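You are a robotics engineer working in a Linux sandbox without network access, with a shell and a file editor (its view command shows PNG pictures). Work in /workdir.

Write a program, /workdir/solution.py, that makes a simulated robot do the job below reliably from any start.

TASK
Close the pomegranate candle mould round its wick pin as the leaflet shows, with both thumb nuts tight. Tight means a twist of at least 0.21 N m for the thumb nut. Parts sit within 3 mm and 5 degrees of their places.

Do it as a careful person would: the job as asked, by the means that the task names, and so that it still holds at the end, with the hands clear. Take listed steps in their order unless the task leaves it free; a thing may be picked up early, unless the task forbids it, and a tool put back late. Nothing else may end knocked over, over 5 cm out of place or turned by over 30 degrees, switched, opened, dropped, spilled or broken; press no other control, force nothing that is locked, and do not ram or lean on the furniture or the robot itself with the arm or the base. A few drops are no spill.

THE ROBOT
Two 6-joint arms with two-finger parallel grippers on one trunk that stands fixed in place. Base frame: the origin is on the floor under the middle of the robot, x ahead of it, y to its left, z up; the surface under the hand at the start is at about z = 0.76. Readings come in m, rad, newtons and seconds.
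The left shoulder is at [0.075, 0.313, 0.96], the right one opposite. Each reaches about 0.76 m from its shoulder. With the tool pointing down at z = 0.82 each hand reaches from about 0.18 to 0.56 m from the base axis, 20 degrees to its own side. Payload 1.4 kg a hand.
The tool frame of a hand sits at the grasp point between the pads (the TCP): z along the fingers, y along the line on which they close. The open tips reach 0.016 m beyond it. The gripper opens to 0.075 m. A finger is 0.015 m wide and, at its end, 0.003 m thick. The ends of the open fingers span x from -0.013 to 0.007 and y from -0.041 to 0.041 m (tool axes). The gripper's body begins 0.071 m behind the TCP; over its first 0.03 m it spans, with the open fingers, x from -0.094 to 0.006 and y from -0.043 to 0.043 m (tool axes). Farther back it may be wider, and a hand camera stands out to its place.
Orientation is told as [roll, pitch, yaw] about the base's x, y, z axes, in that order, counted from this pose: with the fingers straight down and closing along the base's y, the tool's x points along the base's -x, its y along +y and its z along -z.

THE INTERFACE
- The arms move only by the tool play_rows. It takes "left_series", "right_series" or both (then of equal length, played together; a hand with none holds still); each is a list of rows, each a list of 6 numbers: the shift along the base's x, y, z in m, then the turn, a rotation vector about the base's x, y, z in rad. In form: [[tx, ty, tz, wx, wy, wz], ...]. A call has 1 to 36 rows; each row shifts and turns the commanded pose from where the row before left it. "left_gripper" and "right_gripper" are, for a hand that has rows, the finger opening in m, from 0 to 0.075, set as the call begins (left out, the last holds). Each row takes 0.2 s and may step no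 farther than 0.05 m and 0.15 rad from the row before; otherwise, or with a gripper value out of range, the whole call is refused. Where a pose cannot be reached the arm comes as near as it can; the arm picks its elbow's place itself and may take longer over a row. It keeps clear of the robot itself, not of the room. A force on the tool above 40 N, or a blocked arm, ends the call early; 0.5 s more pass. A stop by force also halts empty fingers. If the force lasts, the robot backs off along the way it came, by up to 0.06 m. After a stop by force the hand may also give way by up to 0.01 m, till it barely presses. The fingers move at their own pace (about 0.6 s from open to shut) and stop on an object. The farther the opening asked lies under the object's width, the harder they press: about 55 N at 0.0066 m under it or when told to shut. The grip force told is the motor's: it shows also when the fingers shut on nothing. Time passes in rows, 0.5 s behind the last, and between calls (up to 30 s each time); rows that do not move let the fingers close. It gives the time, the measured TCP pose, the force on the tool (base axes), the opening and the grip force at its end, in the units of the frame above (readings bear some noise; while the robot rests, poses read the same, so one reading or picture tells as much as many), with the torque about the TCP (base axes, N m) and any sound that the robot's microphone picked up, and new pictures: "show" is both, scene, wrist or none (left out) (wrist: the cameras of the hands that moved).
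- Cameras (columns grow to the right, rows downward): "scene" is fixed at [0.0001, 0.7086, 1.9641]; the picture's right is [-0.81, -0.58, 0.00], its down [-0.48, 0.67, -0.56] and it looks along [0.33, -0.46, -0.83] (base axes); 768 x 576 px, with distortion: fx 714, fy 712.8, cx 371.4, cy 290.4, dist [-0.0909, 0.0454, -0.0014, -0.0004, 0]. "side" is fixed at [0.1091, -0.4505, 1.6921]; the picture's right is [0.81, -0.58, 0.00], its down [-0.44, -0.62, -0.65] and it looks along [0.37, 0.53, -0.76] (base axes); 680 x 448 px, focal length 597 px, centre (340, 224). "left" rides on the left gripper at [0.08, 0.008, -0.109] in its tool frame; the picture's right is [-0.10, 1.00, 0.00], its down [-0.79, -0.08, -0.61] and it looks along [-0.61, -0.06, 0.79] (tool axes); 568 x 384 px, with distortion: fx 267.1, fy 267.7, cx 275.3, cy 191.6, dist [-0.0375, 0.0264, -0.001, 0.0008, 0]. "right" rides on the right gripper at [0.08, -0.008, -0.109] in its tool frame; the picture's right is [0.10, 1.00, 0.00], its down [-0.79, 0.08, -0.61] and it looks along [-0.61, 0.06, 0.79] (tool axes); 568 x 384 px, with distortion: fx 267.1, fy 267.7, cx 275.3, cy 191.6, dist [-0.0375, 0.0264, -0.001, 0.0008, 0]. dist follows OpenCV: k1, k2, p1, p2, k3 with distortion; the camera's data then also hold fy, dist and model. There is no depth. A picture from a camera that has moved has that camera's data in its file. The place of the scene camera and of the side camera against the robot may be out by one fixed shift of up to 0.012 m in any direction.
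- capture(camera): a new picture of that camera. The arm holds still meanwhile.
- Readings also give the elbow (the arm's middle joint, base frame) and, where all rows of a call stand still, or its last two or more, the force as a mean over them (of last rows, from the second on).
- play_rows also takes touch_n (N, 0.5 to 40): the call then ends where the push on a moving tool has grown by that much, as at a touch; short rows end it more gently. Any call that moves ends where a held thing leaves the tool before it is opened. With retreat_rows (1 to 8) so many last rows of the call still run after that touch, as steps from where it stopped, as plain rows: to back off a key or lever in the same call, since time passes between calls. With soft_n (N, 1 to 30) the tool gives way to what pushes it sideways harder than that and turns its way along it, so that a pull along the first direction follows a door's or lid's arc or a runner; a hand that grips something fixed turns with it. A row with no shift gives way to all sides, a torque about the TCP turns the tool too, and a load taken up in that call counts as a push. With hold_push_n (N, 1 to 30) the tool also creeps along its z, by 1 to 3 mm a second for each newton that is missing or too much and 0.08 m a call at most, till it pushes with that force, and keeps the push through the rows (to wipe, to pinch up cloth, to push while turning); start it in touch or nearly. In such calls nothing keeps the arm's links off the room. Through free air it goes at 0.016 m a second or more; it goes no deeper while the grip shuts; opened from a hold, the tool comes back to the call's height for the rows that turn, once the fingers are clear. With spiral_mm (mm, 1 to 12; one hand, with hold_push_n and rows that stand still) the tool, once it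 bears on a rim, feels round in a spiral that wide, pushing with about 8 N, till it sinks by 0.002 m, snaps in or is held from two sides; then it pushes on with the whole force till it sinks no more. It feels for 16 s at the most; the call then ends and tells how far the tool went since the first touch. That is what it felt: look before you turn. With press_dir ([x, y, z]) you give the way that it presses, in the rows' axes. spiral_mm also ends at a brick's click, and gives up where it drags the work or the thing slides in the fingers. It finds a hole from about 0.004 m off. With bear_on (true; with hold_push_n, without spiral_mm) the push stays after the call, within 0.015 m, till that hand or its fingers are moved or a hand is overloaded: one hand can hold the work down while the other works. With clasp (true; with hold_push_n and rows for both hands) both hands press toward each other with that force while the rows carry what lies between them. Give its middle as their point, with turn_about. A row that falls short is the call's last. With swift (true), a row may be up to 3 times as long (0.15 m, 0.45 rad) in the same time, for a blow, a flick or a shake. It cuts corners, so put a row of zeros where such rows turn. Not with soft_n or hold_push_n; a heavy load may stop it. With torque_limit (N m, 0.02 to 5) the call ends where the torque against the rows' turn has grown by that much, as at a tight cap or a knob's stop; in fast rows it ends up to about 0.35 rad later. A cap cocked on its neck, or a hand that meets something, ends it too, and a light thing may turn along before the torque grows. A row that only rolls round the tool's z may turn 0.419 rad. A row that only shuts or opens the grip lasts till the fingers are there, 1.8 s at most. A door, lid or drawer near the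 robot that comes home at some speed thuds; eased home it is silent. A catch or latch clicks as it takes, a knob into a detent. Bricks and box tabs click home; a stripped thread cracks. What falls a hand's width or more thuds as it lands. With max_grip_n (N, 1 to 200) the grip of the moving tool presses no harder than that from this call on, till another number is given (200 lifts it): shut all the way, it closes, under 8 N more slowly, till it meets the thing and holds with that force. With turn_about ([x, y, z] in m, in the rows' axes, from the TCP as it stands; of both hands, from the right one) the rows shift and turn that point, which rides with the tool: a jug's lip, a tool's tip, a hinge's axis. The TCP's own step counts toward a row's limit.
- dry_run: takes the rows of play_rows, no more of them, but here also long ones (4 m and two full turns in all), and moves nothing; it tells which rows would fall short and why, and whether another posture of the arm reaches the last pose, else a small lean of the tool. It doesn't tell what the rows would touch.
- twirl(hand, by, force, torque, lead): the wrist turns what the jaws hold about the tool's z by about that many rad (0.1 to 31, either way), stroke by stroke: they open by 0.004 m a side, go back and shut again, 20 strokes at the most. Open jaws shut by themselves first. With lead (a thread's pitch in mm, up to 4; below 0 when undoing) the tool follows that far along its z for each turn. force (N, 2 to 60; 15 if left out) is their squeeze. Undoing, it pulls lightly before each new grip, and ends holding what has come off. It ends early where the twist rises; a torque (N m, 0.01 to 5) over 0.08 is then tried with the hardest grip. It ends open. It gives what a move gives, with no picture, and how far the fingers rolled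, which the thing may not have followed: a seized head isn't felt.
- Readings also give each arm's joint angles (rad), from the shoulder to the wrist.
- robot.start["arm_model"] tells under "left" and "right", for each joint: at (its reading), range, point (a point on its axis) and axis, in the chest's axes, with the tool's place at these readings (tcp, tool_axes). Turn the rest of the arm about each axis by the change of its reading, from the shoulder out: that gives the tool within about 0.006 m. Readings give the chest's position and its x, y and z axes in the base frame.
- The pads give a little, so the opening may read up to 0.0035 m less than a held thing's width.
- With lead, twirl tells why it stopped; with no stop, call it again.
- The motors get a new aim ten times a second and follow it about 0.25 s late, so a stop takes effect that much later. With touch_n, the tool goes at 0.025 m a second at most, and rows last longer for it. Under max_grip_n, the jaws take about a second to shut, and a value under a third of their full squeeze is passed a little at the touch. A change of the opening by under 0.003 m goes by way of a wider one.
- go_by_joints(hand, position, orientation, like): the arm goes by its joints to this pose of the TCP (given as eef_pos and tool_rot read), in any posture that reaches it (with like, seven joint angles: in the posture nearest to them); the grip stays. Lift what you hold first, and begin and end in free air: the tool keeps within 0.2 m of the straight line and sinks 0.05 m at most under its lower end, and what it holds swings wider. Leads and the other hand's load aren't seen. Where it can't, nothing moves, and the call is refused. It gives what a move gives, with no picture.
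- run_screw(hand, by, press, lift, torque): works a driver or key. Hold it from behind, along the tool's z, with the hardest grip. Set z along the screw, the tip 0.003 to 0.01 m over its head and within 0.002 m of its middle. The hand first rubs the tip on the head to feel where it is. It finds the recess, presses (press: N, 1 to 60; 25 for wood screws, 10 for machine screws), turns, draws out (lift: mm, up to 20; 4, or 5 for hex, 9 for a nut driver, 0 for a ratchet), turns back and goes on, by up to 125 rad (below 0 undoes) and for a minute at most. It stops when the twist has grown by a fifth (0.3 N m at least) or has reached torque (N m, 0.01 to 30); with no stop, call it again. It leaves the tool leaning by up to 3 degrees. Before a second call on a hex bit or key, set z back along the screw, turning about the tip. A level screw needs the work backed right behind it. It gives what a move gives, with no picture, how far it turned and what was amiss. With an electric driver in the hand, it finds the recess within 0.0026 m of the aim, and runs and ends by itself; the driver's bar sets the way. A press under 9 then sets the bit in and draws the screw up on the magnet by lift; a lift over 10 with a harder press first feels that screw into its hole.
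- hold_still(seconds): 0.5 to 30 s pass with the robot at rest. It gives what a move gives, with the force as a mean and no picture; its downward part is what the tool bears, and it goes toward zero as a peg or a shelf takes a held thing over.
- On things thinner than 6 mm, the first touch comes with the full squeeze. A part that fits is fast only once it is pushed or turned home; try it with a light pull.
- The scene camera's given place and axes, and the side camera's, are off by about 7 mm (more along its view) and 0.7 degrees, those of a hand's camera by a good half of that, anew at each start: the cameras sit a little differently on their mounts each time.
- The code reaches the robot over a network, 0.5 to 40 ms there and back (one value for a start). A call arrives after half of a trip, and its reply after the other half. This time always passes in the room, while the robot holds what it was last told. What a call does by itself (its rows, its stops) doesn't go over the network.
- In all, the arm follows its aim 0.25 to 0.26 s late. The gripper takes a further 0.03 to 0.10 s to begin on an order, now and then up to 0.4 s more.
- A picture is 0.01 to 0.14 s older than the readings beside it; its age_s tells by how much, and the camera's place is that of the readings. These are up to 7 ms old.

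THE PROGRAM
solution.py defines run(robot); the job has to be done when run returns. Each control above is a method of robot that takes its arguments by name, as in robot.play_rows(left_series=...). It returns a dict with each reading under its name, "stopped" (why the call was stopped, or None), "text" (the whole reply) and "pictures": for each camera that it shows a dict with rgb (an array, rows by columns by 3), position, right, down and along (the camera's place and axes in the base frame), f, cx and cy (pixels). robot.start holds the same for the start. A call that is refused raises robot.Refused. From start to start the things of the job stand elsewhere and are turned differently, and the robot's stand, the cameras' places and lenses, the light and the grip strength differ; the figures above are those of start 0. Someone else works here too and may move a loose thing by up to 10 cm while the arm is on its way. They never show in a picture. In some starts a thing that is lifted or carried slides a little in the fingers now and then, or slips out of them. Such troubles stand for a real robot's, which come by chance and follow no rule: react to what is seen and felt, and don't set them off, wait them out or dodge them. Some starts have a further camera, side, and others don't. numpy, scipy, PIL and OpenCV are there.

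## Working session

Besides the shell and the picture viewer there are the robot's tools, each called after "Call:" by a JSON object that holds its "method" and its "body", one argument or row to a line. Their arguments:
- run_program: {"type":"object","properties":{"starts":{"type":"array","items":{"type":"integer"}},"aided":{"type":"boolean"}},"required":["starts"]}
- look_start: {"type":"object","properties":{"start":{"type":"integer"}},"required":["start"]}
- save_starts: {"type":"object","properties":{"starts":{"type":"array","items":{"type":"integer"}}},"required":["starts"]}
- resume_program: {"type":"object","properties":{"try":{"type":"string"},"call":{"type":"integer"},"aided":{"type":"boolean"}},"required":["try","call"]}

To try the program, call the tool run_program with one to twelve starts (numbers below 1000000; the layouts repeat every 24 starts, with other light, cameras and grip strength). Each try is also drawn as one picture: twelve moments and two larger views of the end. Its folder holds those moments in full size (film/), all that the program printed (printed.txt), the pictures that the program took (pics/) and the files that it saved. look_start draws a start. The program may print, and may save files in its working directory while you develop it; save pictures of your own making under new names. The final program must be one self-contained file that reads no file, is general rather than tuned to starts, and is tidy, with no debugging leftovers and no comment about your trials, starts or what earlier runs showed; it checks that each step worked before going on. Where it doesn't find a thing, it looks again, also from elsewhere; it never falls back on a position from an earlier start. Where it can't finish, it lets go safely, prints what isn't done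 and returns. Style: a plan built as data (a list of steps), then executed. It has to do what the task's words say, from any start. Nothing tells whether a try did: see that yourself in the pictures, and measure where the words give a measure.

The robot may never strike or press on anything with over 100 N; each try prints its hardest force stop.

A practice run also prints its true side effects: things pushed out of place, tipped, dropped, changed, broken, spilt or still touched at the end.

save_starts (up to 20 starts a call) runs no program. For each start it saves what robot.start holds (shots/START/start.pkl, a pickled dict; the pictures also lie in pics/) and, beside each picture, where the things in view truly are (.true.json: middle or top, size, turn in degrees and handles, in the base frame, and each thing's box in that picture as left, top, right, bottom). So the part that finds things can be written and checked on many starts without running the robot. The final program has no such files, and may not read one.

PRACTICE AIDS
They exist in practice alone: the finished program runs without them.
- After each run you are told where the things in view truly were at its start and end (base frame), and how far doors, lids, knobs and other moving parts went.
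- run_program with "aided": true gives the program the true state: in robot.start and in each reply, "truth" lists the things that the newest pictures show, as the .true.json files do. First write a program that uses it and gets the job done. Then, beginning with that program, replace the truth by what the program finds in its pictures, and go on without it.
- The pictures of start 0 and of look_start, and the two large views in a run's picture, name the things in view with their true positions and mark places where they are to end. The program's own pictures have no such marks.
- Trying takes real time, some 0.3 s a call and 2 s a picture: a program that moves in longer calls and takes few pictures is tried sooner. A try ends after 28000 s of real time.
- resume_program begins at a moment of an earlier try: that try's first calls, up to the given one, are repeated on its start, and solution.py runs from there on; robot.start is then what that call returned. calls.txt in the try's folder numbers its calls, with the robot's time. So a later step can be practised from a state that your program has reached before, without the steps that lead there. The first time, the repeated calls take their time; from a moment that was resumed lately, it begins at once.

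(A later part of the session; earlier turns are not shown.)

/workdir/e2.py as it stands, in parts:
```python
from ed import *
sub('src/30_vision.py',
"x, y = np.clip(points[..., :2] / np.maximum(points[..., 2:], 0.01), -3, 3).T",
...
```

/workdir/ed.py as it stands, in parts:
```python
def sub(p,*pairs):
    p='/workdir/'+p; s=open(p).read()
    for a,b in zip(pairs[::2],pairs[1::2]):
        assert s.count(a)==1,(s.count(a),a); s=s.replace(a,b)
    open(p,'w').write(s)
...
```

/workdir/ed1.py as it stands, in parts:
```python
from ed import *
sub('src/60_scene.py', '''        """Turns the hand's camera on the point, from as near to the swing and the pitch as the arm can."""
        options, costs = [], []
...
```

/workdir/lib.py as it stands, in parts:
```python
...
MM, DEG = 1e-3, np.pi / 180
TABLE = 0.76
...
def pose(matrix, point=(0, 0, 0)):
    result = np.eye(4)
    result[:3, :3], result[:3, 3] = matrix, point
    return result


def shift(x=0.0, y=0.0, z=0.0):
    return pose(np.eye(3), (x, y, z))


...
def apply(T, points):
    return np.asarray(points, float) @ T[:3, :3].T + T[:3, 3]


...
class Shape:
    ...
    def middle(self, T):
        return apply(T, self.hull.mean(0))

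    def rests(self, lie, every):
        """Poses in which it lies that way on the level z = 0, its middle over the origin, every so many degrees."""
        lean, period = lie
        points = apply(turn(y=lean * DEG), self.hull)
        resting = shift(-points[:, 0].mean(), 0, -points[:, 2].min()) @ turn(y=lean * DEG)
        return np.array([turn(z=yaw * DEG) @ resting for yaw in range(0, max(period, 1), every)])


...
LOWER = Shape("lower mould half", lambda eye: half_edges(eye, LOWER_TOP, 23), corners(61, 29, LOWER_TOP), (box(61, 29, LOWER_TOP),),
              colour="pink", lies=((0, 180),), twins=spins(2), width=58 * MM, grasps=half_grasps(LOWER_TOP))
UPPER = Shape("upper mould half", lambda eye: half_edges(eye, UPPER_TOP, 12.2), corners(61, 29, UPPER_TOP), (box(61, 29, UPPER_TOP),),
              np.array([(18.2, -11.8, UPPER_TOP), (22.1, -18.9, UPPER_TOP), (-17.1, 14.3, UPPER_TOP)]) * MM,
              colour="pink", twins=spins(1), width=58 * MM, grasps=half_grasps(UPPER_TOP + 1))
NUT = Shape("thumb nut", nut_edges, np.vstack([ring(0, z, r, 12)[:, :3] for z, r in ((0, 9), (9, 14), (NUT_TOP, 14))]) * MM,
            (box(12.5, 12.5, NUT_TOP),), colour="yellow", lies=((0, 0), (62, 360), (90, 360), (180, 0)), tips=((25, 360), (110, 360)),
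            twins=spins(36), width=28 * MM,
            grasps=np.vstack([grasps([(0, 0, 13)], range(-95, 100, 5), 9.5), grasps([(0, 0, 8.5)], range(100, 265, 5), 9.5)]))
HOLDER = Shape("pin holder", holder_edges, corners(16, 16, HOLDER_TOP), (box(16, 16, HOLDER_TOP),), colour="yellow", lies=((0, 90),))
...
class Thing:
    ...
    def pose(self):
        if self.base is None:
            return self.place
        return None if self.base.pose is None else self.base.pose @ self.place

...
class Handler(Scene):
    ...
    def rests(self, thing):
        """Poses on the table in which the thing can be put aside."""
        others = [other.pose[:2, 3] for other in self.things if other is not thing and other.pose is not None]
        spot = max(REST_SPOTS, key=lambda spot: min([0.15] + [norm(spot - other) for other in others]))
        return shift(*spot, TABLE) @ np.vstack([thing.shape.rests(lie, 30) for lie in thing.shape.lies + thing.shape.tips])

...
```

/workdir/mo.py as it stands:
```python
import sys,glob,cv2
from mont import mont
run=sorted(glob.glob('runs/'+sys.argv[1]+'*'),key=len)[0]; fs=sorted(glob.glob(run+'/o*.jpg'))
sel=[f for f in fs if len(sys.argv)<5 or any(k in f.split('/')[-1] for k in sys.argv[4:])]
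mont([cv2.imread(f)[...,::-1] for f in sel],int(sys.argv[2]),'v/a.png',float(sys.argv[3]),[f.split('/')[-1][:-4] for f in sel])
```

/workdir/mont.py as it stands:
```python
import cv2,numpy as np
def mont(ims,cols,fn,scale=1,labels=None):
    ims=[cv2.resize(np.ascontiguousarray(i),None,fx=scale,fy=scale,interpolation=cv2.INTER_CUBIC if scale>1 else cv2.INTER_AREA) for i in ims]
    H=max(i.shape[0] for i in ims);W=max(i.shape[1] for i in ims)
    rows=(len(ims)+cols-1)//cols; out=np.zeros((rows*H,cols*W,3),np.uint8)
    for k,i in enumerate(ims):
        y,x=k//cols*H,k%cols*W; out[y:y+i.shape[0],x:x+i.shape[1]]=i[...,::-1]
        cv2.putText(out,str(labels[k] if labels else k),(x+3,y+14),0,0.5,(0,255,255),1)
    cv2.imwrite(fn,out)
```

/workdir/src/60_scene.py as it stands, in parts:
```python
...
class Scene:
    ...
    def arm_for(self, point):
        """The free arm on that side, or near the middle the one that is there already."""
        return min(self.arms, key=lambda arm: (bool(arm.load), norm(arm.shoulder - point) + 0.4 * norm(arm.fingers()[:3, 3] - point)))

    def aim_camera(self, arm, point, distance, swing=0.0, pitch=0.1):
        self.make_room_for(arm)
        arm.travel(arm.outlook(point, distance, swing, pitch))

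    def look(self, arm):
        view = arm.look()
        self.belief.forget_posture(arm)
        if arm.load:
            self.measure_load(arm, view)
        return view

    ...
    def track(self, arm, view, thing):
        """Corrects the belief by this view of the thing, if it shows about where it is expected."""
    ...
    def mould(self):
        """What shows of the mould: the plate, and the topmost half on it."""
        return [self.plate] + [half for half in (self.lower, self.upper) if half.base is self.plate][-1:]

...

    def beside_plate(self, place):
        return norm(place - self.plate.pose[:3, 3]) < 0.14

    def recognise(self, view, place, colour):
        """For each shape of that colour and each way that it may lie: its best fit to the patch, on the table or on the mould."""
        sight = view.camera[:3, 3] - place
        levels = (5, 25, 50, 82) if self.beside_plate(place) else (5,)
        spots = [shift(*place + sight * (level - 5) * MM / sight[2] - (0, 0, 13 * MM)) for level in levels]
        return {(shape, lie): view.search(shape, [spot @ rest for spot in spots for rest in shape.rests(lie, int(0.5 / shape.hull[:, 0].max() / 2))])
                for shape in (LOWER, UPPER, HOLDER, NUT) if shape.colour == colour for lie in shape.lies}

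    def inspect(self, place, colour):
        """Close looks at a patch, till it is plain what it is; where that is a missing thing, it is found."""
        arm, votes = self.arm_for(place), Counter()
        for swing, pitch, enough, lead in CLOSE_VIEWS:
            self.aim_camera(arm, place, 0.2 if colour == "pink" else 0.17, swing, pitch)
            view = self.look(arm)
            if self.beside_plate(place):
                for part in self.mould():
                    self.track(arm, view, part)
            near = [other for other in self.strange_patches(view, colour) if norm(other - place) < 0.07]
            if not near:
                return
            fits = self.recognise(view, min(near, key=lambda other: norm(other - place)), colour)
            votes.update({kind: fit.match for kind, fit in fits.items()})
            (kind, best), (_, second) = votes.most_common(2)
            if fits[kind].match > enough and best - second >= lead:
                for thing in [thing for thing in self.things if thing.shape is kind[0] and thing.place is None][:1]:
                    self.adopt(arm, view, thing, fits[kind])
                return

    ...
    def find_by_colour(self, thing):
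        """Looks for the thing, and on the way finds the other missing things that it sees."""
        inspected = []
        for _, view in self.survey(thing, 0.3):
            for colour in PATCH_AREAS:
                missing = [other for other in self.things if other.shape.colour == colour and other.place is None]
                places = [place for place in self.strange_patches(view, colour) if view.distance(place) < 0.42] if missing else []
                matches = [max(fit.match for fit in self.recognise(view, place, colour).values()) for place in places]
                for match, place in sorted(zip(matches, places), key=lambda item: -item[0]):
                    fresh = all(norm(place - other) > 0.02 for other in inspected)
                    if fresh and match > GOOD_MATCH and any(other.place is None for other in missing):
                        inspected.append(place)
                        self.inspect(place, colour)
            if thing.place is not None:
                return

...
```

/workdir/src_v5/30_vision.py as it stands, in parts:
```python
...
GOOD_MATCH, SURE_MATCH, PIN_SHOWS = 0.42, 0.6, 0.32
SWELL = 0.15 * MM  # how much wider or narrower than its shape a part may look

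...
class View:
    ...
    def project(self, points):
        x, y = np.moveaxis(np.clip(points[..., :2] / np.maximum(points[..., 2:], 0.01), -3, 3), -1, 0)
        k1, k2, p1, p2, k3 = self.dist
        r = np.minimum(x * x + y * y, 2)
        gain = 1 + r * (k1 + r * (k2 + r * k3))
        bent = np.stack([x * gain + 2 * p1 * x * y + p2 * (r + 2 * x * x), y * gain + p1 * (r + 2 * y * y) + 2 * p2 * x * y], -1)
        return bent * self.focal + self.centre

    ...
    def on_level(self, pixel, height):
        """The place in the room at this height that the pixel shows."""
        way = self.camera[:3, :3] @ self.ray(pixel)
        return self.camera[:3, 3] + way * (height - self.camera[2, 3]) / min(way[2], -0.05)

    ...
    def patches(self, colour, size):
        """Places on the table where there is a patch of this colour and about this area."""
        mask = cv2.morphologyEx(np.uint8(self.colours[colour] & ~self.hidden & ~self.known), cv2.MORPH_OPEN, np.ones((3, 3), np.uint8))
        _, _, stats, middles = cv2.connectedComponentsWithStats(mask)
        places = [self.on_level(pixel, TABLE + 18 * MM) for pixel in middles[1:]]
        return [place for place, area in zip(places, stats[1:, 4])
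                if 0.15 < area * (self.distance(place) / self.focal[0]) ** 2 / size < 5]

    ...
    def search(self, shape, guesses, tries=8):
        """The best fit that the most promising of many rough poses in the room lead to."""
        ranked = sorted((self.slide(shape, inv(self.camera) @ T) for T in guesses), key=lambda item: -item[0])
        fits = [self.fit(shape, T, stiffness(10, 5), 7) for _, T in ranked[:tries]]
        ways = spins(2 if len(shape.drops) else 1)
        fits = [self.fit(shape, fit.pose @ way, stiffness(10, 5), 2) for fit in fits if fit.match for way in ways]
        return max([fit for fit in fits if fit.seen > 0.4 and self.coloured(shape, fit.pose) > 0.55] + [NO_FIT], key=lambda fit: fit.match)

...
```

Call:
{"method": "run_program", "body": {
  "starts": [0,1,2,3,5,6,8,11],
  "aided": true
}}

```text
start 0: the program ran to its end; ended at 413 s after 246 calls; force stops 0; side effects: none; picture: runs/032_start0/film.png
truly, at the start (base frame, m): mould clamp plate middle [0.455, 0.072, 0.803], turned -72.0 degrees; lower mould half middle [0.559, 0.291, 0.786], turned 146.0 degrees; wick pin middle [0.55, 0.372, 0.816], turned -90.0 degrees; upper mould half middle [0.475, -0.09, 0.784], turned 172.0 degrees; thumb nut middle [0.561, -0.244, 0.778], turned -61.0 degrees; thumb nut middle [0.635, -0.217, 0.778], turned -33.0 degrees; sponge middle [0.225, -0.53, 0.776]; candle snuffer middle [0.258, -0.67, 0.775], turned 174.0 degrees; trivet middle [0.45, -0.61, 0.769], turned -85.0 degrees; craft stick middle [0.47, 0.585, 0.761], turned -92.0 degrees; craft stick middle [0.482, 0.574, 0.761], turned -91.0 degrees; craft stick middle [0.497, 0.591, 0.761], turned -90.0 degrees; lower mould board middle [0.489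, 0.371, 0.775], turned -89.0 degrees; craft stick middle [0.512, 0.569, 0.761], turned -88.0 degrees; steel wax pitcher middle [0.613, -0.426, 0.808], turned 60.0 degrees; craft stick middle [0.537, 0.597, 0.761], turned -81.0 degrees
truly, at the end (base frame, m): mould clamp plate middle [0.455, 0.072, 0.803], turned -72.0 degrees; lower mould half middle [0.559, 0.291, 0.786], turned 146.0 degrees; wick pin middle [0.55, 0.372, 0.816], turned -90.0 degrees; upper mould half middle [0.475, -0.09, 0.784], turned 172.0 degrees; thumb nut middle [0.469, 0.029, 0.853], turned 135.0 degrees; thumb nut middle [0.44, 0.116, 0.853], turned -28.0 degrees; sponge middle [0.225, -0.53, 0.776]; lower mould board middle [0.489, 0.371, 0.775], turned -89.0 degrees; trivet middle [0.45, -0.61, 0.769], turned -85.0 degrees; craft stick middle [0.47, 0.585, 0.761], turned -92.0 degrees; craft stick middle [0.482, 0.574, 0.761], turned -91.0 degrees; candle snuffer middle [0.258, -0.67, 0.775], turned 174.0 degrees; craft stick middle [0.512, 0.569, 0.761], turned -88.0 degrees; craft stick middle [0.497, 0.591, 0.761], turned -90.0 degrees; craft stick middle [0.537, 0.597, 0.761], turned -81.0 degrees; steel wax pitcher middle [0.613, -0.426, 0.808], turned 60.0 degrees
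truly, parts that move: left hot plate heat dial turns from 210 (shut) to 0 (open) degrees: 210 at the start, 210 to 210 on the way, 210 at the end
To start the first thumb nut: the thumb nut slipped out of the fingers.
   put aside thumb nut
To start the first thumb nut: the thumb nut slipped out of the fingers.
   put aside thumb nut
The mould is closed and both thumb nuts are tight.
21:07:23 calls 246 pics 56 real 384s (moves 274, pics 36)

start 1: the program ran to its end; ended at 401 s after 247 calls; force stops 0; side effects: mould nut1 was dropped, not set down; picture: runs/032_start1/film.png
truly, at the start (base frame, m): mould clamp plate middle [0.447, 0.057, 0.803], turned 179.0 degrees; lower mould half middle [0.437, 0.326, 0.786], turned 20.0 degrees; wick pin middle [0.543, 0.264, 0.816], turned -98.0 degrees; upper mould half middle [0.435, -0.146, 0.784], turned 59.0 degrees; thumb nut middle [0.649, -0.332, 0.769], turned -65.0 degrees; thumb nut middle [0.617, -0.204, 0.778], turned 155.0 degrees; sponge middle [0.225, -0.63, 0.776]; craft stick middle [0.47, 0.485, 0.761], turned -92.0 degrees; craft stick middle [0.483, 0.474, 0.761], turned -92.0 degrees; craft stick middle [0.497, 0.491, 0.761], turned -90.0 degrees; craft stick middle [0.512, 0.469, 0.761], turned -88.0 degrees; craft stick middle [0.537, 0.497, 0.761], turned -81.0 degrees; lower mould board middle [0.483, 0.272, 0.775], turned -98.0 degrees; candle snuffer middle [0.257, -0.77, 0.775], turned 174.0 degrees; trivet middle [0.45, -0.71, 0.769], turned -85.0 degrees; kitchen scale tare button middle [0.164, 0.775, 0.779], slid to -0.0 (shut 0.0, open 0.002)
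truly, at the end (base frame, m): mould clamp plate middle [0.447, 0.057, 0.803], turned 179.0 degrees; lower mould half middle [0.437, 0.326, 0.786], turned 20.0 degrees; wick pin middle [0.543, 0.264, 0.816], turned -98.0 degrees; upper mould half middle [0.435, -0.146, 0.784], turned 59.0 degrees; thumb nut middle [0.493, 0.056, 0.853], turned -65.0 degrees; thumb nut middle [0.401, 0.058, 0.853], turned 69.0 degrees; sponge middle [0.225, -0.63, 0.776]; craft stick middle [0.47, 0.485, 0.761], turned -92.0 degrees; craft stick middle [0.483, 0.474, 0.761], turned -92.0 degrees; craft stick middle [0.497, 0.491, 0.761], turned -90.0 degrees; craft stick middle [0.512, 0.469, 0.761], turned -88.0 degrees; lower mould board middle [0.483, 0.272, 0.775], turned -98.0 degrees; craft stick middle [0.537, 0.497, 0.761], turned -81.0 degrees; upper mould board middle [0.51, -0.24, 0.764], turned -90.0 degrees; craft stick middle [0.582, 0.465, 0.761], turned -66.0 degrees; trivet middle [0.45, -0.71, 0.769], turned -85.0 degrees
truly, parts that move: kitchen scale tare button slides from 0 (shut) to 2 (open) mm: -0 at the start, -0 to -0 on the way, -0 at the end; left hot plate heat dial turns from 210 (shut) to 0 (open) degrees: 210 at the start, 210 to 210 on the way, 210 at the end
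To start the first thumb nut: the thumb nut slipped out of the fingers.
To start the first thumb nut: the thumb nut slipped out of the fingers.
   put aside thumb nut
The mould is closed and both thumb nuts are tight.
21:06:52 calls 247 pics 56 real 383s (moves 278, pics 37)

start 2: the program ran to its end; ended at 377 s after 245 calls; force stops 0; side effects: mould nut1 was dropped, not set down; picture: runs/032_start2/film.png
truly, at the start (base frame, m): mould clamp plate middle [0.474, 0.041, 0.803], turned -82.0 degrees; lower mould half middle [0.381, 0.225, 0.786], turned 105.0 degrees; wick pin middle [0.533, 0.277, 0.816], turned -92.0 degrees; upper mould half middle [0.422, -0.22, 0.784], turned -155.0 degrees; thumb nut middle [0.644, -0.329, 0.778], turned -91.0 degrees; thumb nut middle [0.546, -0.103, 0.769], turned -114.0 degrees; lower mould board middle [0.472, 0.278, 0.775], turned -92.0 degrees; upper mould board middle [0.534, -0.267, 0.764], turned -91.0 degrees
truly, at the end (base frame, m): mould clamp plate middle [0.473, 0.041, 0.803], turned -82.0 degrees; lower mould half middle [0.381, 0.225, 0.786], turned 105.0 degrees; wick pin middle [0.533, 0.277, 0.816], turned -92.0 degrees; upper mould half middle [0.422, -0.22, 0.784], turned -155.0 degrees; thumb nut middle [0.467, 0.087, 0.853], turned -137.0 degrees; thumb nut middle [0.48, -0.004, 0.853], turned -7.0 degrees; craft stick middle [0.47, 0.485, 0.761], turned -92.0 degrees; sponge middle [0.225, -0.63, 0.776]; craft stick middle [0.483, 0.474, 0.761], turned -92.0 degrees; craft stick middle [0.497, 0.491, 0.761], turned -90.0 degrees; craft stick middle [0.512, 0.469, 0.761], turned -88.0 degrees; lower mould board middle [0.472, 0.278, 0.775], turned -92.0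 degrees; craft stick middle [0.537, 0.497, 0.761], turned -81.0 degrees; upper mould board middle [0.534, -0.267, 0.764], turned -91.0 degrees; craft stick middle [0.582, 0.465, 0.761], turned -66.0 degrees; steel wax pitcher middle [0.613, -0.526, 0.808], turned 60.0 degrees
truly, parts that move: kitchen scale tare button slides from 0 (shut) to 2 (open) mm: -0 at the start, -0 to -0 on the way, -0 at the end; left hot plate heat dial turns from 210 (shut) to 0 (open) degrees: 210 at the start, 210 to 210 on the way, 210 at the end
To start the first thumb nut: the thumb nut slipped out of the fingers.
To start the first thumb nut: the thumb nut slipped out of the fingers.
To start the second thumb nut: the thumb nut isn't where it was.
The mould is closed and both thumb nuts are tight.
21:06:26 calls 245 pics 59 real 326s (moves 241, pics 38)

start 3: the program ran to its end; ended at 743 s after 425 calls; force stops 0; side effects: none; picture: runs/032_start3/film.png
truly, at the start (base frame, m): mould clamp plate middle [0.455, 0.069, 0.803], turned -92.0 degrees; lower mould half middle [0.406, 0.265, 0.786], turned -16.0 degrees; wick pin middle [0.573, 0.321, 0.816], turned -77.0 degrees; upper mould half middle [0.482, -0.105, 0.784], turned -56.0 degrees; thumb nut middle [0.574, -0.287, 0.778], turned 34.0 degrees; thumb nut middle [0.507, -0.228, 0.778], turned -101.0 degrees; sponge middle [0.225, -0.58, 0.776]; craft stick middle [0.47, 0.535, 0.761], turned -92.0 degrees; craft stick middle [0.483, 0.524, 0.761], turned -92.0 degrees; craft stick middle [0.497, 0.541, 0.761], turned -90.0 degrees; craft stick middle [0.512, 0.519, 0.761], turned -88.0 degrees; trivet middle [0.45, -0.66, 0.769], turned -85.0 degrees; candle snuffer middle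 [0.257, -0.72, 0.775], turned 174.0 degrees; craft stick middle [0.537, 0.547, 0.761], turned -81.0 degrees; lower mould board middle [0.514, 0.306, 0.775], turned -77.0 degrees; steel wax pitcher middle [0.613, -0.476, 0.808], turned 60.0 degrees
truly, at the end (base frame, m): mould clamp plate middle [0.455, 0.069, 0.803], turned -92.0 degrees; lower mould half middle [0.406, 0.265, 0.786], turned -16.0 degrees; wick pin middle [0.573, 0.321, 0.816], turned -77.0 degrees; upper mould half middle [0.482, -0.106, 0.784], turned -56.0 degrees; thumb nut middle [0.574, -0.287, 0.778], turned 34.0 degrees; thumb nut middle [0.482, -0.107, 0.804], turned -100.0 degrees; sponge middle [0.225, -0.58, 0.776]; craft stick middle [0.47, 0.535, 0.761], turned -92.0 degrees; craft stick middle [0.483, 0.524, 0.761], turned -92.0 degrees; craft stick middle [0.497, 0.541, 0.761], turned -90.0 degrees; craft stick middle [0.512, 0.519, 0.761], turned -88.0 degrees; lower mould board middle [0.514, 0.306, 0.775], turned -77.0 degrees; craft stick middle [0.537, 0.547, 0.761], turned -81.0 degrees; trivet middle [0.45, -0.66, 0.769], turned -85.0 degrees; candle snuffer middle [0.257, -0.72, 0.775], turned 174.0 degrees; upper mould board middle [0.513, -0.211, 0.764], turned -103.0 degrees
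truly, parts that move: left hot plate heat dial turns from 210 (shut) to 0 (open) degrees: 210 at the start, 210 to 210 on the way, 210 at the end; right hot plate heat dial turns from 210 (shut) to 0 (open) degrees: 210 at the start, 210 to 210 on the way, 210 at the end
To start the first thumb nut: the thumb nut slipped out of the fingers.
To start the first thumb nut: the thumb nut slipped out of the fingers.
To start the first thumb nut: no grasp brings the thumb nut to its place.
To start the first thumb nut: no grasp brings the thumb nut to its place.
To start the first thumb nut: the thumb nut is nowhere to be seen.
To start the first thumb nut: the thumb nut is nowhere to be seen.
To start the first thumb nut: the thumb nut is nowhere to be seen.
To start the first thumb nut: the thumb nut is nowhere to be seen.
Not done: start the first thumb nut; start the second thumb nut.
21:10:16 calls 425 pics 128 real 586s (moves 406, pics 83)

start 5: the program ran to its end; ended at 359 s after 237 calls; force stops 0; side effects: none; picture: runs/032_start5/film.png
truly, at the start (base frame, m): mould clamp plate middle [0.43, 0.063, 0.803], turned -170.0 degrees; lower mould half middle [0.546, 0.326, 0.786], turned -88.0 degrees; wick pin middle [0.57, 0.244, 0.816], turned -90.0 degrees; upper mould half middle [0.624, -0.333, 0.784], turned -125.0 degrees; thumb nut middle [0.55, -0.303, 0.778], turned -86.0 degrees; thumb nut middle [0.65, -0.17, 0.778], turned -77.0 degrees; sponge middle [0.225, -0.63, 0.776]; lower mould board middle [0.509, 0.243, 0.775], turned -90.0 degrees; trivet middle [0.45, -0.71, 0.769], turned -85.0 degrees; candle snuffer middle [0.257, -0.77, 0.775], turned 174.0 degrees; upper mould board middle [0.527, -0.245, 0.764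], turned -93.0 degrees; steel wax pitcher middle [0.613, -0.526, 0.808], turned 60.0 degrees; craft stick middle [0.483, 0.474, 0.761], turned -92.0 degrees; craft stick middle [0.47, 0.485, 0.761], turned -92.0 degrees
truly, at the end (base frame, m): mould clamp plate middle [0.429, 0.064, 0.803], turned -170.0 degrees; lower mould half middle [0.546, 0.326, 0.786], turned -88.0 degrees; wick pin middle [0.57, 0.244, 0.816], turned -90.0 degrees; upper mould half middle [0.624, -0.333, 0.784], turned -125.0 degrees; thumb nut middle [0.475, 0.071, 0.853], turned -136.0 degrees; thumb nut middle [0.384, 0.056, 0.853], turned -95.0 degrees; craft stick middle [0.47, 0.485, 0.761], turned -92.0 degrees; craft stick middle [0.483, 0.474, 0.761], turned -92.0 degrees; sponge middle [0.225, -0.63, 0.776]; craft stick middle [0.497, 0.491, 0.761], turned -90.0 degrees; craft stick middle [0.512, 0.469, 0.761], turned -88.0 degrees; craft stick middle [0.537, 0.497, 0.761], turned -81.0 degrees; lower mould board middle [0.509, 0.243, 0.775], turned -90.0 degrees; upper mould board middle [0.527, -0.245, 0.764], turned -93.0 degrees; craft stick middle [0.582, 0.465, 0.761], turned -66.0 degrees; steel wax pitcher middle [0.613, -0.526, 0.808], turned 60.0 degrees
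truly, parts that move: left hot plate heat dial turns from 210 (shut) to 0 (open) degrees: 210 at the start, 210 to 210 on the way, 210 at the end
To start the first thumb nut: the thumb nut isn't where it was.
To start the first thumb nut: the thumb nut slipped out of the fingers.
To start the first thumb nut: the thumb nut slipped out of the fingers.
To start the first thumb nut: the thumb nut slipped out of the fingers.
The mould is closed and both thumb nuts are tight.
21:06:15 calls 237 pics 55 real 316s (moves 229, pics 36)

start 6: the program ran to its end; ended at 565 s after 302 calls; force stops 0; side effects: none; picture: runs/032_start6/film.png
truly, at the start (base frame, m): mould clamp plate middle [0.442, 0.024, 0.803], turned -90.0 degrees; lower mould half middle [0.494, 0.176, 0.786], turned 23.0 degrees; wick pin middle [0.528, 0.28, 0.816], turned -83.0 degrees; upper mould half middle [0.469, -0.321, 0.784], turned 14.0 degrees; thumb nut middle [0.635, -0.172, 0.778], turned -7.0 degrees; thumb nut middle [0.694, -0.266, 0.769], turned -121.0 degrees; sponge middle [0.225, -0.63, 0.776]; craft stick middle [0.47, 0.485, 0.761], turned -92.0 degrees; craft stick middle [0.483, 0.474, 0.761], turned -92.0 degrees; craft stick middle [0.497, 0.491, 0.761], turned -90.0 degrees; craft stick middle [0.512, 0.469, 0.761], turned -88.0 degrees; trivet middle [0.45, -0.71, 0.769], turned -85.0 degrees; craft stick middle [0.537, 0.497, 0.761], turned -81.0 degrees; candle snuffer middle [0.257, -0.77, 0.775], turned 174.0 degrees; lower mould board middle [0.468, 0.271, 0.775], turned -83.0 degrees; upper mould board middle [0.525, -0.25, 0.764], turned -77.0 degrees
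truly, at the end (base frame, m): mould clamp plate middle [0.442, 0.024, 0.803], turned -90.0 degrees; lower mould half middle [0.494, 0.176, 0.786], turned 23.0 degrees; wick pin middle [0.528, 0.28, 0.816], turned -83.0 degrees; upper mould half middle [0.469, -0.321, 0.784], turned 14.0 degrees; thumb nut middle [0.442, 0.07, 0.853], turned -14.0 degrees; thumb nut middle [0.443, -0.022, 0.854], turned 86.0 degrees; sponge middle [0.225, -0.63, 0.776]; craft stick middle [0.47, 0.485, 0.761], turned -92.0 degrees; craft stick middle [0.483, 0.474, 0.761], turned -92.0 degrees; craft stick middle [0.497, 0.491, 0.761], turned -90.0 degrees; lower mould board middle [0.468, 0.271, 0.775], turned -83.0 degrees; craft stick middle [0.512, 0.469, 0.761], turned -88.0 degrees; craft stick middle [0.537, 0.497, 0.761], turned -81.0 degrees; craft stick middle [0.582, 0.465, 0.761], turned -66.0 degrees; upper mould board middle [0.525, -0.25, 0.764], turned -77.0 degrees; trivet middle [0.45, -0.71, 0.769], turned -85.0 degrees
truly, parts that move: left hot plate heat dial turns from 210 (shut) to 0 (open) degrees: 210 at the start, 210 to 210 on the way, 210 at the end; kitchen scale tare button slides from 0 (shut) to 2 (open) mm: -0 at the start, -0 to -0 on the way, -0 at the end
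   put aside thumb nut
To start the first thumb nut: the thumb nut slipped out of the fingers.
To start the first thumb nut: the thumb nut slipped out of the fingers.
To start the first thumb nut: the thumb nut is nowhere to be seen.
To start the first thumb nut: the thumb nut is nowhere to be seen.
The mould is closed and both thumb nuts are tight.
21:08:12 calls 302 pics 79 real 463s (moves 341, pics 52)

start 8: the program ran to its end; ended at 370 s after 243 calls; force stops 0; side effects: none; picture: runs/032_start8/film.png
truly, at the start (base frame, m): mould clamp plate middle [0.455, -0.052, 0.803], turned -64.0 degrees; lower mould half middle [0.465, 0.238, 0.786], turned 0.0 degrees; wick pin middle [0.508, 0.191, 0.816], turned -85.0 degrees; upper mould half middle [0.458, -0.435, 0.784], turned -138.0 degrees; thumb nut middle [0.574, -0.137, 0.769], turned -56.0 degrees; thumb nut middle [0.539, -0.202, 0.769], turned 101.0 degrees; lower mould board middle [0.448, 0.185, 0.775], turned -85.0 degrees; sponge middle [0.225, -0.73, 0.776]; upper mould board middle [0.519, -0.362, 0.764], turned -86.0 degrees; steel wax pitcher middle [0.613, -0.626, 0.808], turned 60.0 degrees; craft stick middle [0.483, 0.374, 0.761], turned -92.0 degrees; craft stick middle [0.47, 0.385, 0.761], turned -92.0 degrees
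truly, at the end (base frame, m): mould clamp plate middle [0.454, -0.054, 0.803], turned -66.0 degrees; lower mould half middle [0.465, 0.238, 0.786], turned 0.0 degrees; wick pin middle [0.508, 0.191, 0.816], turned -85.0 degrees; upper mould half middle [0.458, -0.435, 0.784], turned -138.0 degrees; thumb nut middle [0.435, -0.012, 0.853], turned -76.0 degrees; thumb nut middle [0.473, -0.096, 0.853], turned 137.0 degrees; craft stick middle [0.47, 0.385, 0.761], turned -92.0 degrees; craft stick middle [0.483, 0.374, 0.761], turned -92.0 degrees; craft stick middle [0.497, 0.391, 0.761], turned -90.0 degrees; upper mould board middle [0.519, -0.362, 0.764], turned -86.0 degrees; craft stick middle [0.512, 0.369, 0.761], turned -88.0 degrees; craft stick middle [0.537, 0.397, 0.761], turned -81.0 degrees; lower mould board middle [0.448, 0.185, 0.775], turned -85.0 degrees; kitchen scale middle [0.25, 0.73, 0.769], turned -90.0 degrees; sponge middle [0.225, -0.73, 0.776]; craft stick middle [0.582, 0.365, 0.761], turned -66.0 degrees
truly, parts that move: kitchen scale tare button slides from 0 (shut) to 2 (open) mm: -0 at the start, -0 to -0 on the way, -0 at the end; left hot plate heat dial turns from 210 (shut) to 0 (open) degrees: 210 at the start, 210 to 210 on the way, 210 at the end
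To start the first thumb nut: the thumb nut slipped out of the fingers.
To start the first thumb nut: the thumb nut slipped out of the fingers.
   put aside thumb nut
The mould is closed and both thumb nuts are tight.
21:06:36 calls 243 pics 55 real 339s (moves 246, pics 37)

start 11: the program ran to its end; ended at 370 s after 241 calls; force stops 0; side effects: none; picture: runs/032_start11/film.png
truly, at the start (base frame, m): mould clamp plate middle [0.444, -0.097, 0.803], turned -71.0 degrees; lower mould half middle [0.415, 0.224, 0.786], turned -38.0 degrees; wick pin middle [0.573, 0.143, 0.816], turned -99.0 degrees; upper mould half middle [0.388, -0.255, 0.783], turned -12.0 degrees; thumb nut middle [0.526, -0.223, 0.772], turned 58.0 degrees; thumb nut middle [0.505, -0.428, 0.778], turned -55.0 degrees; lower mould board middle [0.513, 0.152, 0.775], turned -99.0 degrees; upper mould board middle [0.51, -0.34, 0.764], turned -90.0 degrees; craft stick middle [0.483, 0.374, 0.761], turned -92.0 degrees; craft stick middle [0.47, 0.385, 0.761], turned -92.0 degrees
truly, at the end (base frame, m): mould clamp plate middle [0.443, -0.097, 0.803], turned -69.0 degrees; lower mould half middle [0.415, 0.224, 0.786], turned -38.0 degrees; wick pin middle [0.573, 0.143, 0.816], turned -99.0 degrees; upper mould half middle [0.388, -0.255, 0.783], turned -12.0 degrees; thumb nut middle [0.427, -0.054, 0.853], turned -2.0 degrees; thumb nut middle [0.459, -0.14, 0.853], turned -58.0 degrees; craft stick middle [0.47, 0.385, 0.761], turned -92.0 degrees; craft stick middle [0.483, 0.374, 0.761], turned -92.0 degrees; craft stick middle [0.497, 0.391, 0.761], turned -90.0 degrees; craft stick middle [0.512, 0.369, 0.761], turned -88.0 degrees; craft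 stick middle [0.537, 0.397, 0.761], turned -81.0 degrees; upper mould board middle [0.51, -0.34, 0.764], turned -90.0 degrees; kitchen scale tare button middle [0.164, 0.675, 0.779], slid to -0.0 (shut 0.0, open 0.002); craft stick middle [0.582, 0.365, 0.761], turned -66.0 degrees; sponge middle [0.225, -0.73, 0.776]; kitchen scale middle [0.25, 0.73, 0.769], turned -90.0 degrees
truly, parts that move: left hot plate heat dial turns from 210 (shut) to 0 (open) degrees: 210 at the start, 210 to 210 on the way, 210 at the end; desk fan speed dial turns from 0 (shut) to 120 (open) degrees: 0 at the start, 0 to 0 on the way, 0 at the end; desk fan vanes turns from 0 (shut) to 180 (open) degrees: 0 at the start, 0 to 0 on the way, 0 at the end; kitchen scale tare button slides from 0 (shut) to 2 (open) mm: -0 at the start, -0 to -0 on the way, -0 at the end
To start the first thumb nut: the thumb nut slipped out of the fingers.
To start the first thumb nut: the thumb nut slipped out of the fingers.
The mould is closed and both thumb nuts are tight.
21:06:13 calls 241 pics 59 real 345s (moves 247, pics 38)
```

```bash
cd /workdir
grep -n "DROP\|##" runs/032_start6/log.txt; awk '/DROP/{c++} c==2' runs/032_start6/log.txt | grep -v "  line" | head -64 | cut -c1-150
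```

```text
96:[93] ##    put aside thumb nut
97:[94]    DROP call 4 row 3 of 7
98:[98] ## To start the first thumb nut: the thumb nut slipped out of the fingers.
122:[127]    DROP call 4 row 5 of 8
123:[131] ## To start the first thumb nut: the thumb nut slipped out of the fingers.
151:[186] ## To start the first thumb nut: the thumb nut is nowhere to be seen.
181:[244] ## To start the first thumb nut: the thumb nut is nowhere to be seen.
232:[302] ## The mould is closed and both thumb nuts are tight.
233:[302] ## 21:08:12 calls 302 pics 79 real 463s (moves 341, pics 52)
[127]    DROP call 4 row 5 of 8
[131] ## To start the first thumb nut: the thumb nut slipped out of the fingers.
[134]  look l [371.6 -12.2 911.9]
[138]  look r [ 427.8 -151.   920.8]
[142]  look l [393.6  90.4 921.2]
[142]     rec yellow [ 468.1 -137.8] pin0:0.00 thu0:0.00 thu62:0.00 thu90:0.00 thu180:0.00 0.4s
[142]     rec yellow [512.9 -56. ] pin0:0.40 thu0:0.72 thu62:0.60 thu90:0.58 thu180:0.39 0.8s
[145]  look l [503.2 -47.7 892.1]
[145]     MISS clamp pla m0.00 s0.00 
[145]     rec yellow [481.2 -61.2] pin0:0.24 thu0:0.35 thu62:0.00 thu90:0.45 thu180:0.25 0.8s
[148]  look l [494.8 -57.  892.1]
[148]     MISS clamp pla m0.00 s0.00 
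[152]  look r [ 290.  -154.7  922. ]
[155]  look r [ 574.3 -179.5  893.9]
[159]  look l [241.8 142.9 920.8]
[162]  look l [537.8 106.5 896.3]
[166]  look r [ 505.9 -320.   917.8]
[170]  look l [484.1 236.4 923.6]
[170]     rec yellow [469.7 479.2] pin0:0.00 thu0:0.00 thu62:0.00 thu90:0.00 thu180:0.00 0.3s
[170]     rec yellow [522.9 489.1] pin0:0.00 thu0:0.00 thu62:0.00 thu90:0.00 thu180:0.00 0.4s
[170]     rec yellow [576.6 443.4] pin0:0.00 thu0:0.00 thu62:0.00 thu90:0.00 thu180:0.00 0.4s
[174]  look r [ 349.2 -378.5  922.1]
[178]  look l [360.3 309.9 920.2]
[182]  look r [ 537.9 -464.2  899.7]
[182]     rec yellow [ 462. -371.] pin0:0.00 thu0:0.00 thu62:0.00 thu90:0.00 thu180:0.00 0.4s
[186]  look l [562.5 322.4 898.7]
[186]     rec yellow [502.3 458.4] pin0:0.00 thu0:0.00 thu62:0.00 thu90:0.00 thu180:0.00 0.4s
[186]     rec yellow [525.8 485.1] pin0:0.00 thu0:0.00 thu62:0.00 thu90:0.00 thu180:0.00 0.5s
[186]     rec yellow [569.8 457.9] pin0:0.00 thu0:0.00 thu62:0.00 thu90:0.00 thu180:0.00 0.4s
[186] ## To start the first thumb nut: the thumb nut is nowhere to be seen.
[189]  look l [430.7  59.6 913.9]
[193]  look r [393.4 -85.3 920.4]
[193]     rec yellow [515.7  14.9] pin0:0.38 thu0:0.74 thu62:0.56 thu90:0.53 thu180:0.40 0.9s
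[196]  look r [504.4   7.6 892. ]
[196]     clamp pla m0.48 s0.56 [ 1.  -2.6  0.7 -0.3 -1.1 -0.5] sur3.5 err[ 3.1 10.9 -0.5] tilt 0.0/0
[196]     rec yellow [479.3  37.3] pin0:0.29 thu0:0.71 thu62:0.47 thu90:0.47 thu180:0.33 0.9s
[199]  look r [511.1  -0.8 890.2]
[199]     clamp pla m0.58 s0.80 [-0.3  0.4  0.3  0.1  0.7 -0.2] sur1.5 err[ 3.1 10.8 -0.5] tilt 0.0/0
[203]  look l [426.8 154.2 921.2]
[207]  look r [243.9 -96.  922.7]
[210]  look r [521.5 -41.1 890.6]
[210]     rec yellow [ 498.7 -134.1] pin0:0.00 thu0:0.00 thu62:0.00 thu90:0.00 thu180:0.00 0.4s
[210]     rec yellow [505.7 -23.1] pin0:0.27 thu0:0.77 thu62:0.00 thu90:0.41 thu180:0.00 0.7s
[213]  look r [498.2 -26.6 889.9]
[213]     clamp pla m0.61 s0.85 [ 0.7  0.3 -0.5 -0.1 -0.1 -0.1] sur1.0 err[ 3.  10.6 -0.5] tilt 0.0/0
[217]  look l [281.9 204.2 921.1]
[220]  look l [573.3 234.  898.9]
[224]  look r [ 500.2 -226.2  915.9]
[228]  look l [488.9 308.6 923.5]
[228]     rec yellow [583.1 441.6] pin0:0.00 thu0:0.00 thu62:0.00 thu90:0.00 thu180:0.00 0.3s
[232]  look r [ 361.2 -306.3  922.2]
[236]  look l [350.8 380.8 920.5]
[236]     rec yellow [515.1 509.1] pin0:0.00 thu0:0.00 thu62:0.00 thu90:0.00 thu180:0.00 0.4s
[236]     rec yellow [556.4 483.1] pin0:0.00 thu0:0.00 thu62:0.00 thu90:0.00 thu180:0.00 0.4s
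[240]  look r [ 565.2 -338.6  897.7]
[244]  look l [539.8 452.9 896.9]
[244]     rec yellow [495.4 398.8] pin0:0.00 thu0:0.00 thu62:0.00 thu90:0.00 thu180:0.00 0.3s
[244]     rec yellow [530.  468.6] pin0:0.00 thu0:0.00 thu62:0.36 thu90:0.00 thu180:0.00 0.3s
[244]     rec yellow [564.4 482.1] pin0:0.00 thu0:0.00 thu62:0.00 thu90:0.00 thu180:0.00 0.4s
[244] ## To start the first thumb nut: the thumb nut is nowhere to be seen.
[248]  look r [399.2 -45.1 919.7]
[248]     rec yellow [497.9  40. ] pin0:0.00 thu0:0.67 thu62:0.73 thu90:0.55 thu180:0.32 0.7s
[251]  look r [490.3  32.4 892.7]
[251]     clamp pla m0.46 s0.53 [-0.  -0.9  0.4 -0.4 -1.2  0.1] sur2.7 err[ 3.1 10.6 -0.5] tilt 0.0/0
```

```bash
cd /workdir; python3 mo.py 032_start6 3 0.45 134 142 145 148 193 196 199 210 213; awk '/DROP/{c++} c==2' runs/032_start6/log.txt | grep -v "  line" | sed -n 64,110p | cut -c1-150
```

```text
[251]     clamp pla m0.46 s0.53 [-0.  -0.9  0.4 -0.4 -1.2  0.1] sur2.7 err[ 3.1 10.6 -0.5] tilt 0.0/0
[251]     rec yellow [490.5  23.2] pin0:0.32 thu0:0.66 thu62:0.46 thu90:0.43 thu180:0.30 0.8s
[254]  look r [496.9  23.5 893. ]
[254]     clamp pla m0.50 s0.67 [ 0.7 -0.1  0.8  0.2 -0.6 -0.1] sur2.0 err[ 2.9 10.5 -0.5] tilt 0.0/0
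[257]  look r [ 400.1 -124.   918.6]
[257]     rec yellow [505.6  65.1] pin0:0.41 thu0:0.77 thu62:0.52 thu90:0.52 thu180:0.38 0.8s
[260]  look r [492.2  53.8 891.9]
[260]     clamp pla m0.54 s0.38 [ 1.1 -0.4  0.5 -0.6 -0.8 -0. ] sur2.2 err[ 2.9 10.5 -0.5] tilt 0.0/0
[260]     rec yellow [511.6  23.3] pin0:0.27 thu0:0.75 thu62:0.33 thu90:0.37 thu180:0.21 0.8s
[260]     thumb nut m0.75 s0.45 [-0.1  0.7 -0.3 -0.6  0.5 -0.1] sur0.2 err[ 3.4 10.  -0.8] tilt 0.6/0
[260] == STEP start the second thumb nut 404s
[260]  grasp thumb nut right lean35 [-5.4 -0.9 20.8] (0, 0.045) 1.1s
[263]  look r [ 638.7 -158.2  852.7]
[263]     thumb nut m0.79 s1.00 [ 0.   1.1  0.2 -0.1 -0.1  0.2] sur0.5 err[ 7.8 14.6 -1.4] tilt 0.4/0
[266]  look r [ 636.  -157.8  826.6]
[266]     thumb nut m0.80 s1.00 [-0.1  0.4  0.8  0.3 -1.2 -0.1] sur1.5 err[ 7.7 14.9 -0.9] tilt 0.2/0
[269]  look r [ 638.2 -157.4  811.3]
[269]     thumb nut m0.80 s1.00 [-0.   0.3 -0.6  0.5 -0.7  0.3] sur1.7 err[ 7.6 14.6 -1.2] tilt 0.5/0
[273]   grip w26.7
[277]  look r [ 636.8 -159.2  901.8]
[277]     held m0.71 [-0.4 -0.1  0.7  0.  -1.3 -0. ] w26.7 err[ 7.5 13.6 -0.4] tilt 1.6/1
[280]  look r [383.9  93.2 901.6]
[280]     held m0.64 [-0.3 -0.1  0.6  0.  -0.9 -0. ] w26.7 err[0.2 8.2 1.3] tilt 0.9/3
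[280]     clamp pla m0.59 s0.49 [-0.4 -0.4  1.5 -0.5 -0.3  0.3] sur1.9 err[ 2.6  9.9 -0.5] tilt 0.0/0
[285]  look r [442.   76.3 883.8]
[285]     held m0.68 [-0.2 -0.1  0.5  0.  -0.6 -0. ] w26.7 err[-0.6 10.5  0.7] tilt 0.4/2
[285]     clamp pla m0.58 s0.53 [-1.3 -0.9  0.3 -0.3 -0.8  0.5] sur3.2 err[ 2.6 10.  -0.5] tilt 0.0/0
[289]  touch [0. 0.] [-0.7  0.1  5.5] entry 7
[295]  resists True
[301]  look r [441.6  69.8 899.7]
[301]     clamp pla m0.67 s0.52 [-0.2  1.3 -0.5  0.1  0.1  0.2] sur1.5 err[ 2.5 10.1 -0.5] tilt 0.0/0
[301]     thumb nut m0.79 s1.00 [-1.  -0.6  0.4  0.5 -1.  -0.6] sur1.1 err[ 1.6 10.   0.7] tilt 0.9/0
[301]  confirm thumb nut True (array([-46. ,   0.1,  84.7]), 'tilt0.9')
[301] == STEP take the hands away 460s
[302] ## The mould is closed and both thumb nuts are tight.
[302] ## 21:08:12 calls 302 pics 79 real 463s (moves 341, pics 52)
```

View /workdir/v/a.png

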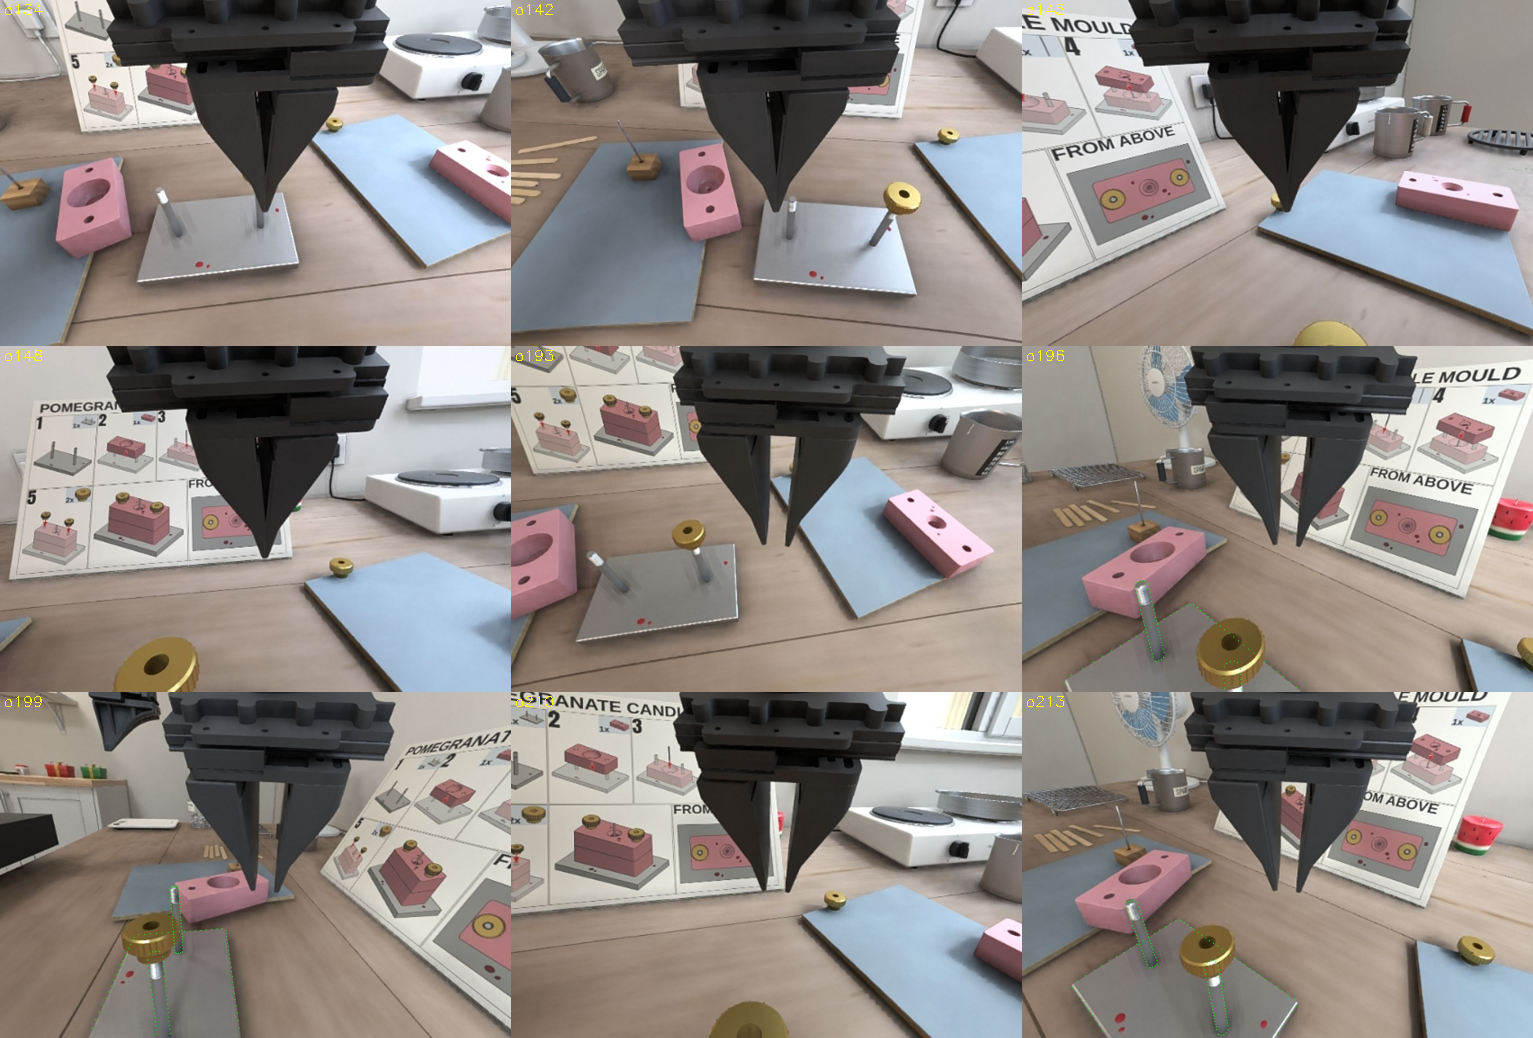

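```bash
cd /workdir; cat > ed2.py <<'E'
from ed import *
sub('src/60_scene.py', '''        levels = (5, 25, 50, 82) if self.beside_plate(place) else (5,)
        spots = [shift(*place + sight * (level - 5) * MM / sight[2] - (0, 0, 13 * MM)) for level in levels]
        return {(shape, lie): view.search(shape, [spot @ rest for spot in spots for rest in shape.rests(lie, int(0.5 / shape.hull[:, 0].max() / 2))])
                for shape in (LOWER, UPPER, HOLDER, NUT) if shape.colour == colour for lie in shape.lies}
''', '''        on_mould = filter(self.beside_plate, (place + sight * rise * MM / sight[2] for rise in (20, 45, 77)))
        spots = [shift(*spot - (0, 0, 13 * MM)) for spot in (place, *on_mould)]
        fits = {}
        for shape in (shape for shape in (LOWER, UPPER, HOLDER, NUT) if shape.colour == colour):
            every = int(0.25 / shape.hull[:, 0].max())
            for lie in shape.lies:
                fits[shape, lie] = view.search(shape, [spot @ rest for spot in spots for rest in shape.rests(lie, every)])
        return fits
''', '''    def beside_plate(self, place):
        return norm(place - self.plate.pose[:3, 3]) < 0.14
''', '''    def beside_plate(self, place):
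        return norm(place[:2] - self.plate.pose[:2, 3]) < 0.13
''', '''    def inspect(self, place, colour):
        """Close looks at a patch, till it is plain what it is; where that is a missing thing, it is found."""
        arm, votes = self.arm_for(place), Counter()
''', '''    def inspect(self, point, colour):
        """Close looks at a patch, till it is plain what it is; where that is a missing thing, it is found."""
        arm, votes = self.arm_for(point), Counter()
''', '''            self.aim_camera(arm, place, 0.2 if colour == "pink" else 0.17, swing, pitch)
            view = self.look(arm)
            if self.beside_plate(place):
                for part in self.mould():
                    self.track(arm, view, part)
''', '''            self.aim_camera(arm, point, 0.2 if colour == "pink" else 0.17, swing, pitch)
            view = self.look(arm)
            for part in self.mould() if self.beside_plate(point) else []:
                self.track(arm, view, part)
            place = view.on_level(view.project(apply(inv(view.camera), point)), PATCH_LEVEL)
''', '''                matches = [max(fit.match for fit in self.recognise(view, place, colour).values()) for place in places]
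                for match, place in sorted(zip(matches, places), key=lambda item: -item[0]):
                    fresh = all(norm(place - other) > 0.02 for other in inspected)
                    if fresh and match > GOOD_MATCH and any(other.place is None for other in missing):
                        inspected.append(place)
                        self.inspect(place, colour)
''', '''                likeliest = [max(self.recognise(view, place, colour).items(), key=lambda item: item[1].match) for place in places]
                for (shape, _), fit in sorted(likeliest, key=lambda item: -item[1].match):
                    point = shape.middle(view.camera @ fit.pose)
                    fresh = all(norm(point - other) > 0.02 for other in inspected)
                    if fresh and fit.match > GOOD_MATCH and any(other.place is None for other in missing):
                        inspected.append(point)
                        self.inspect(point, colour)
''')
sub('src/30_vision.py', 'self.on_level(pixel, TABLE + 18 * MM)', 'self.on_level(pixel, PATCH_LEVEL)',
'SWELL = 0.15', 'PATCH_LEVEL = TABLE + 18 * MM  # about the middle of a part that lies on the table\nSWELL = 0.15')
E
PYTHONPATH=. python3 ed2.py; sh mk.sh xdrop.py
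```

```text
(no output)
```

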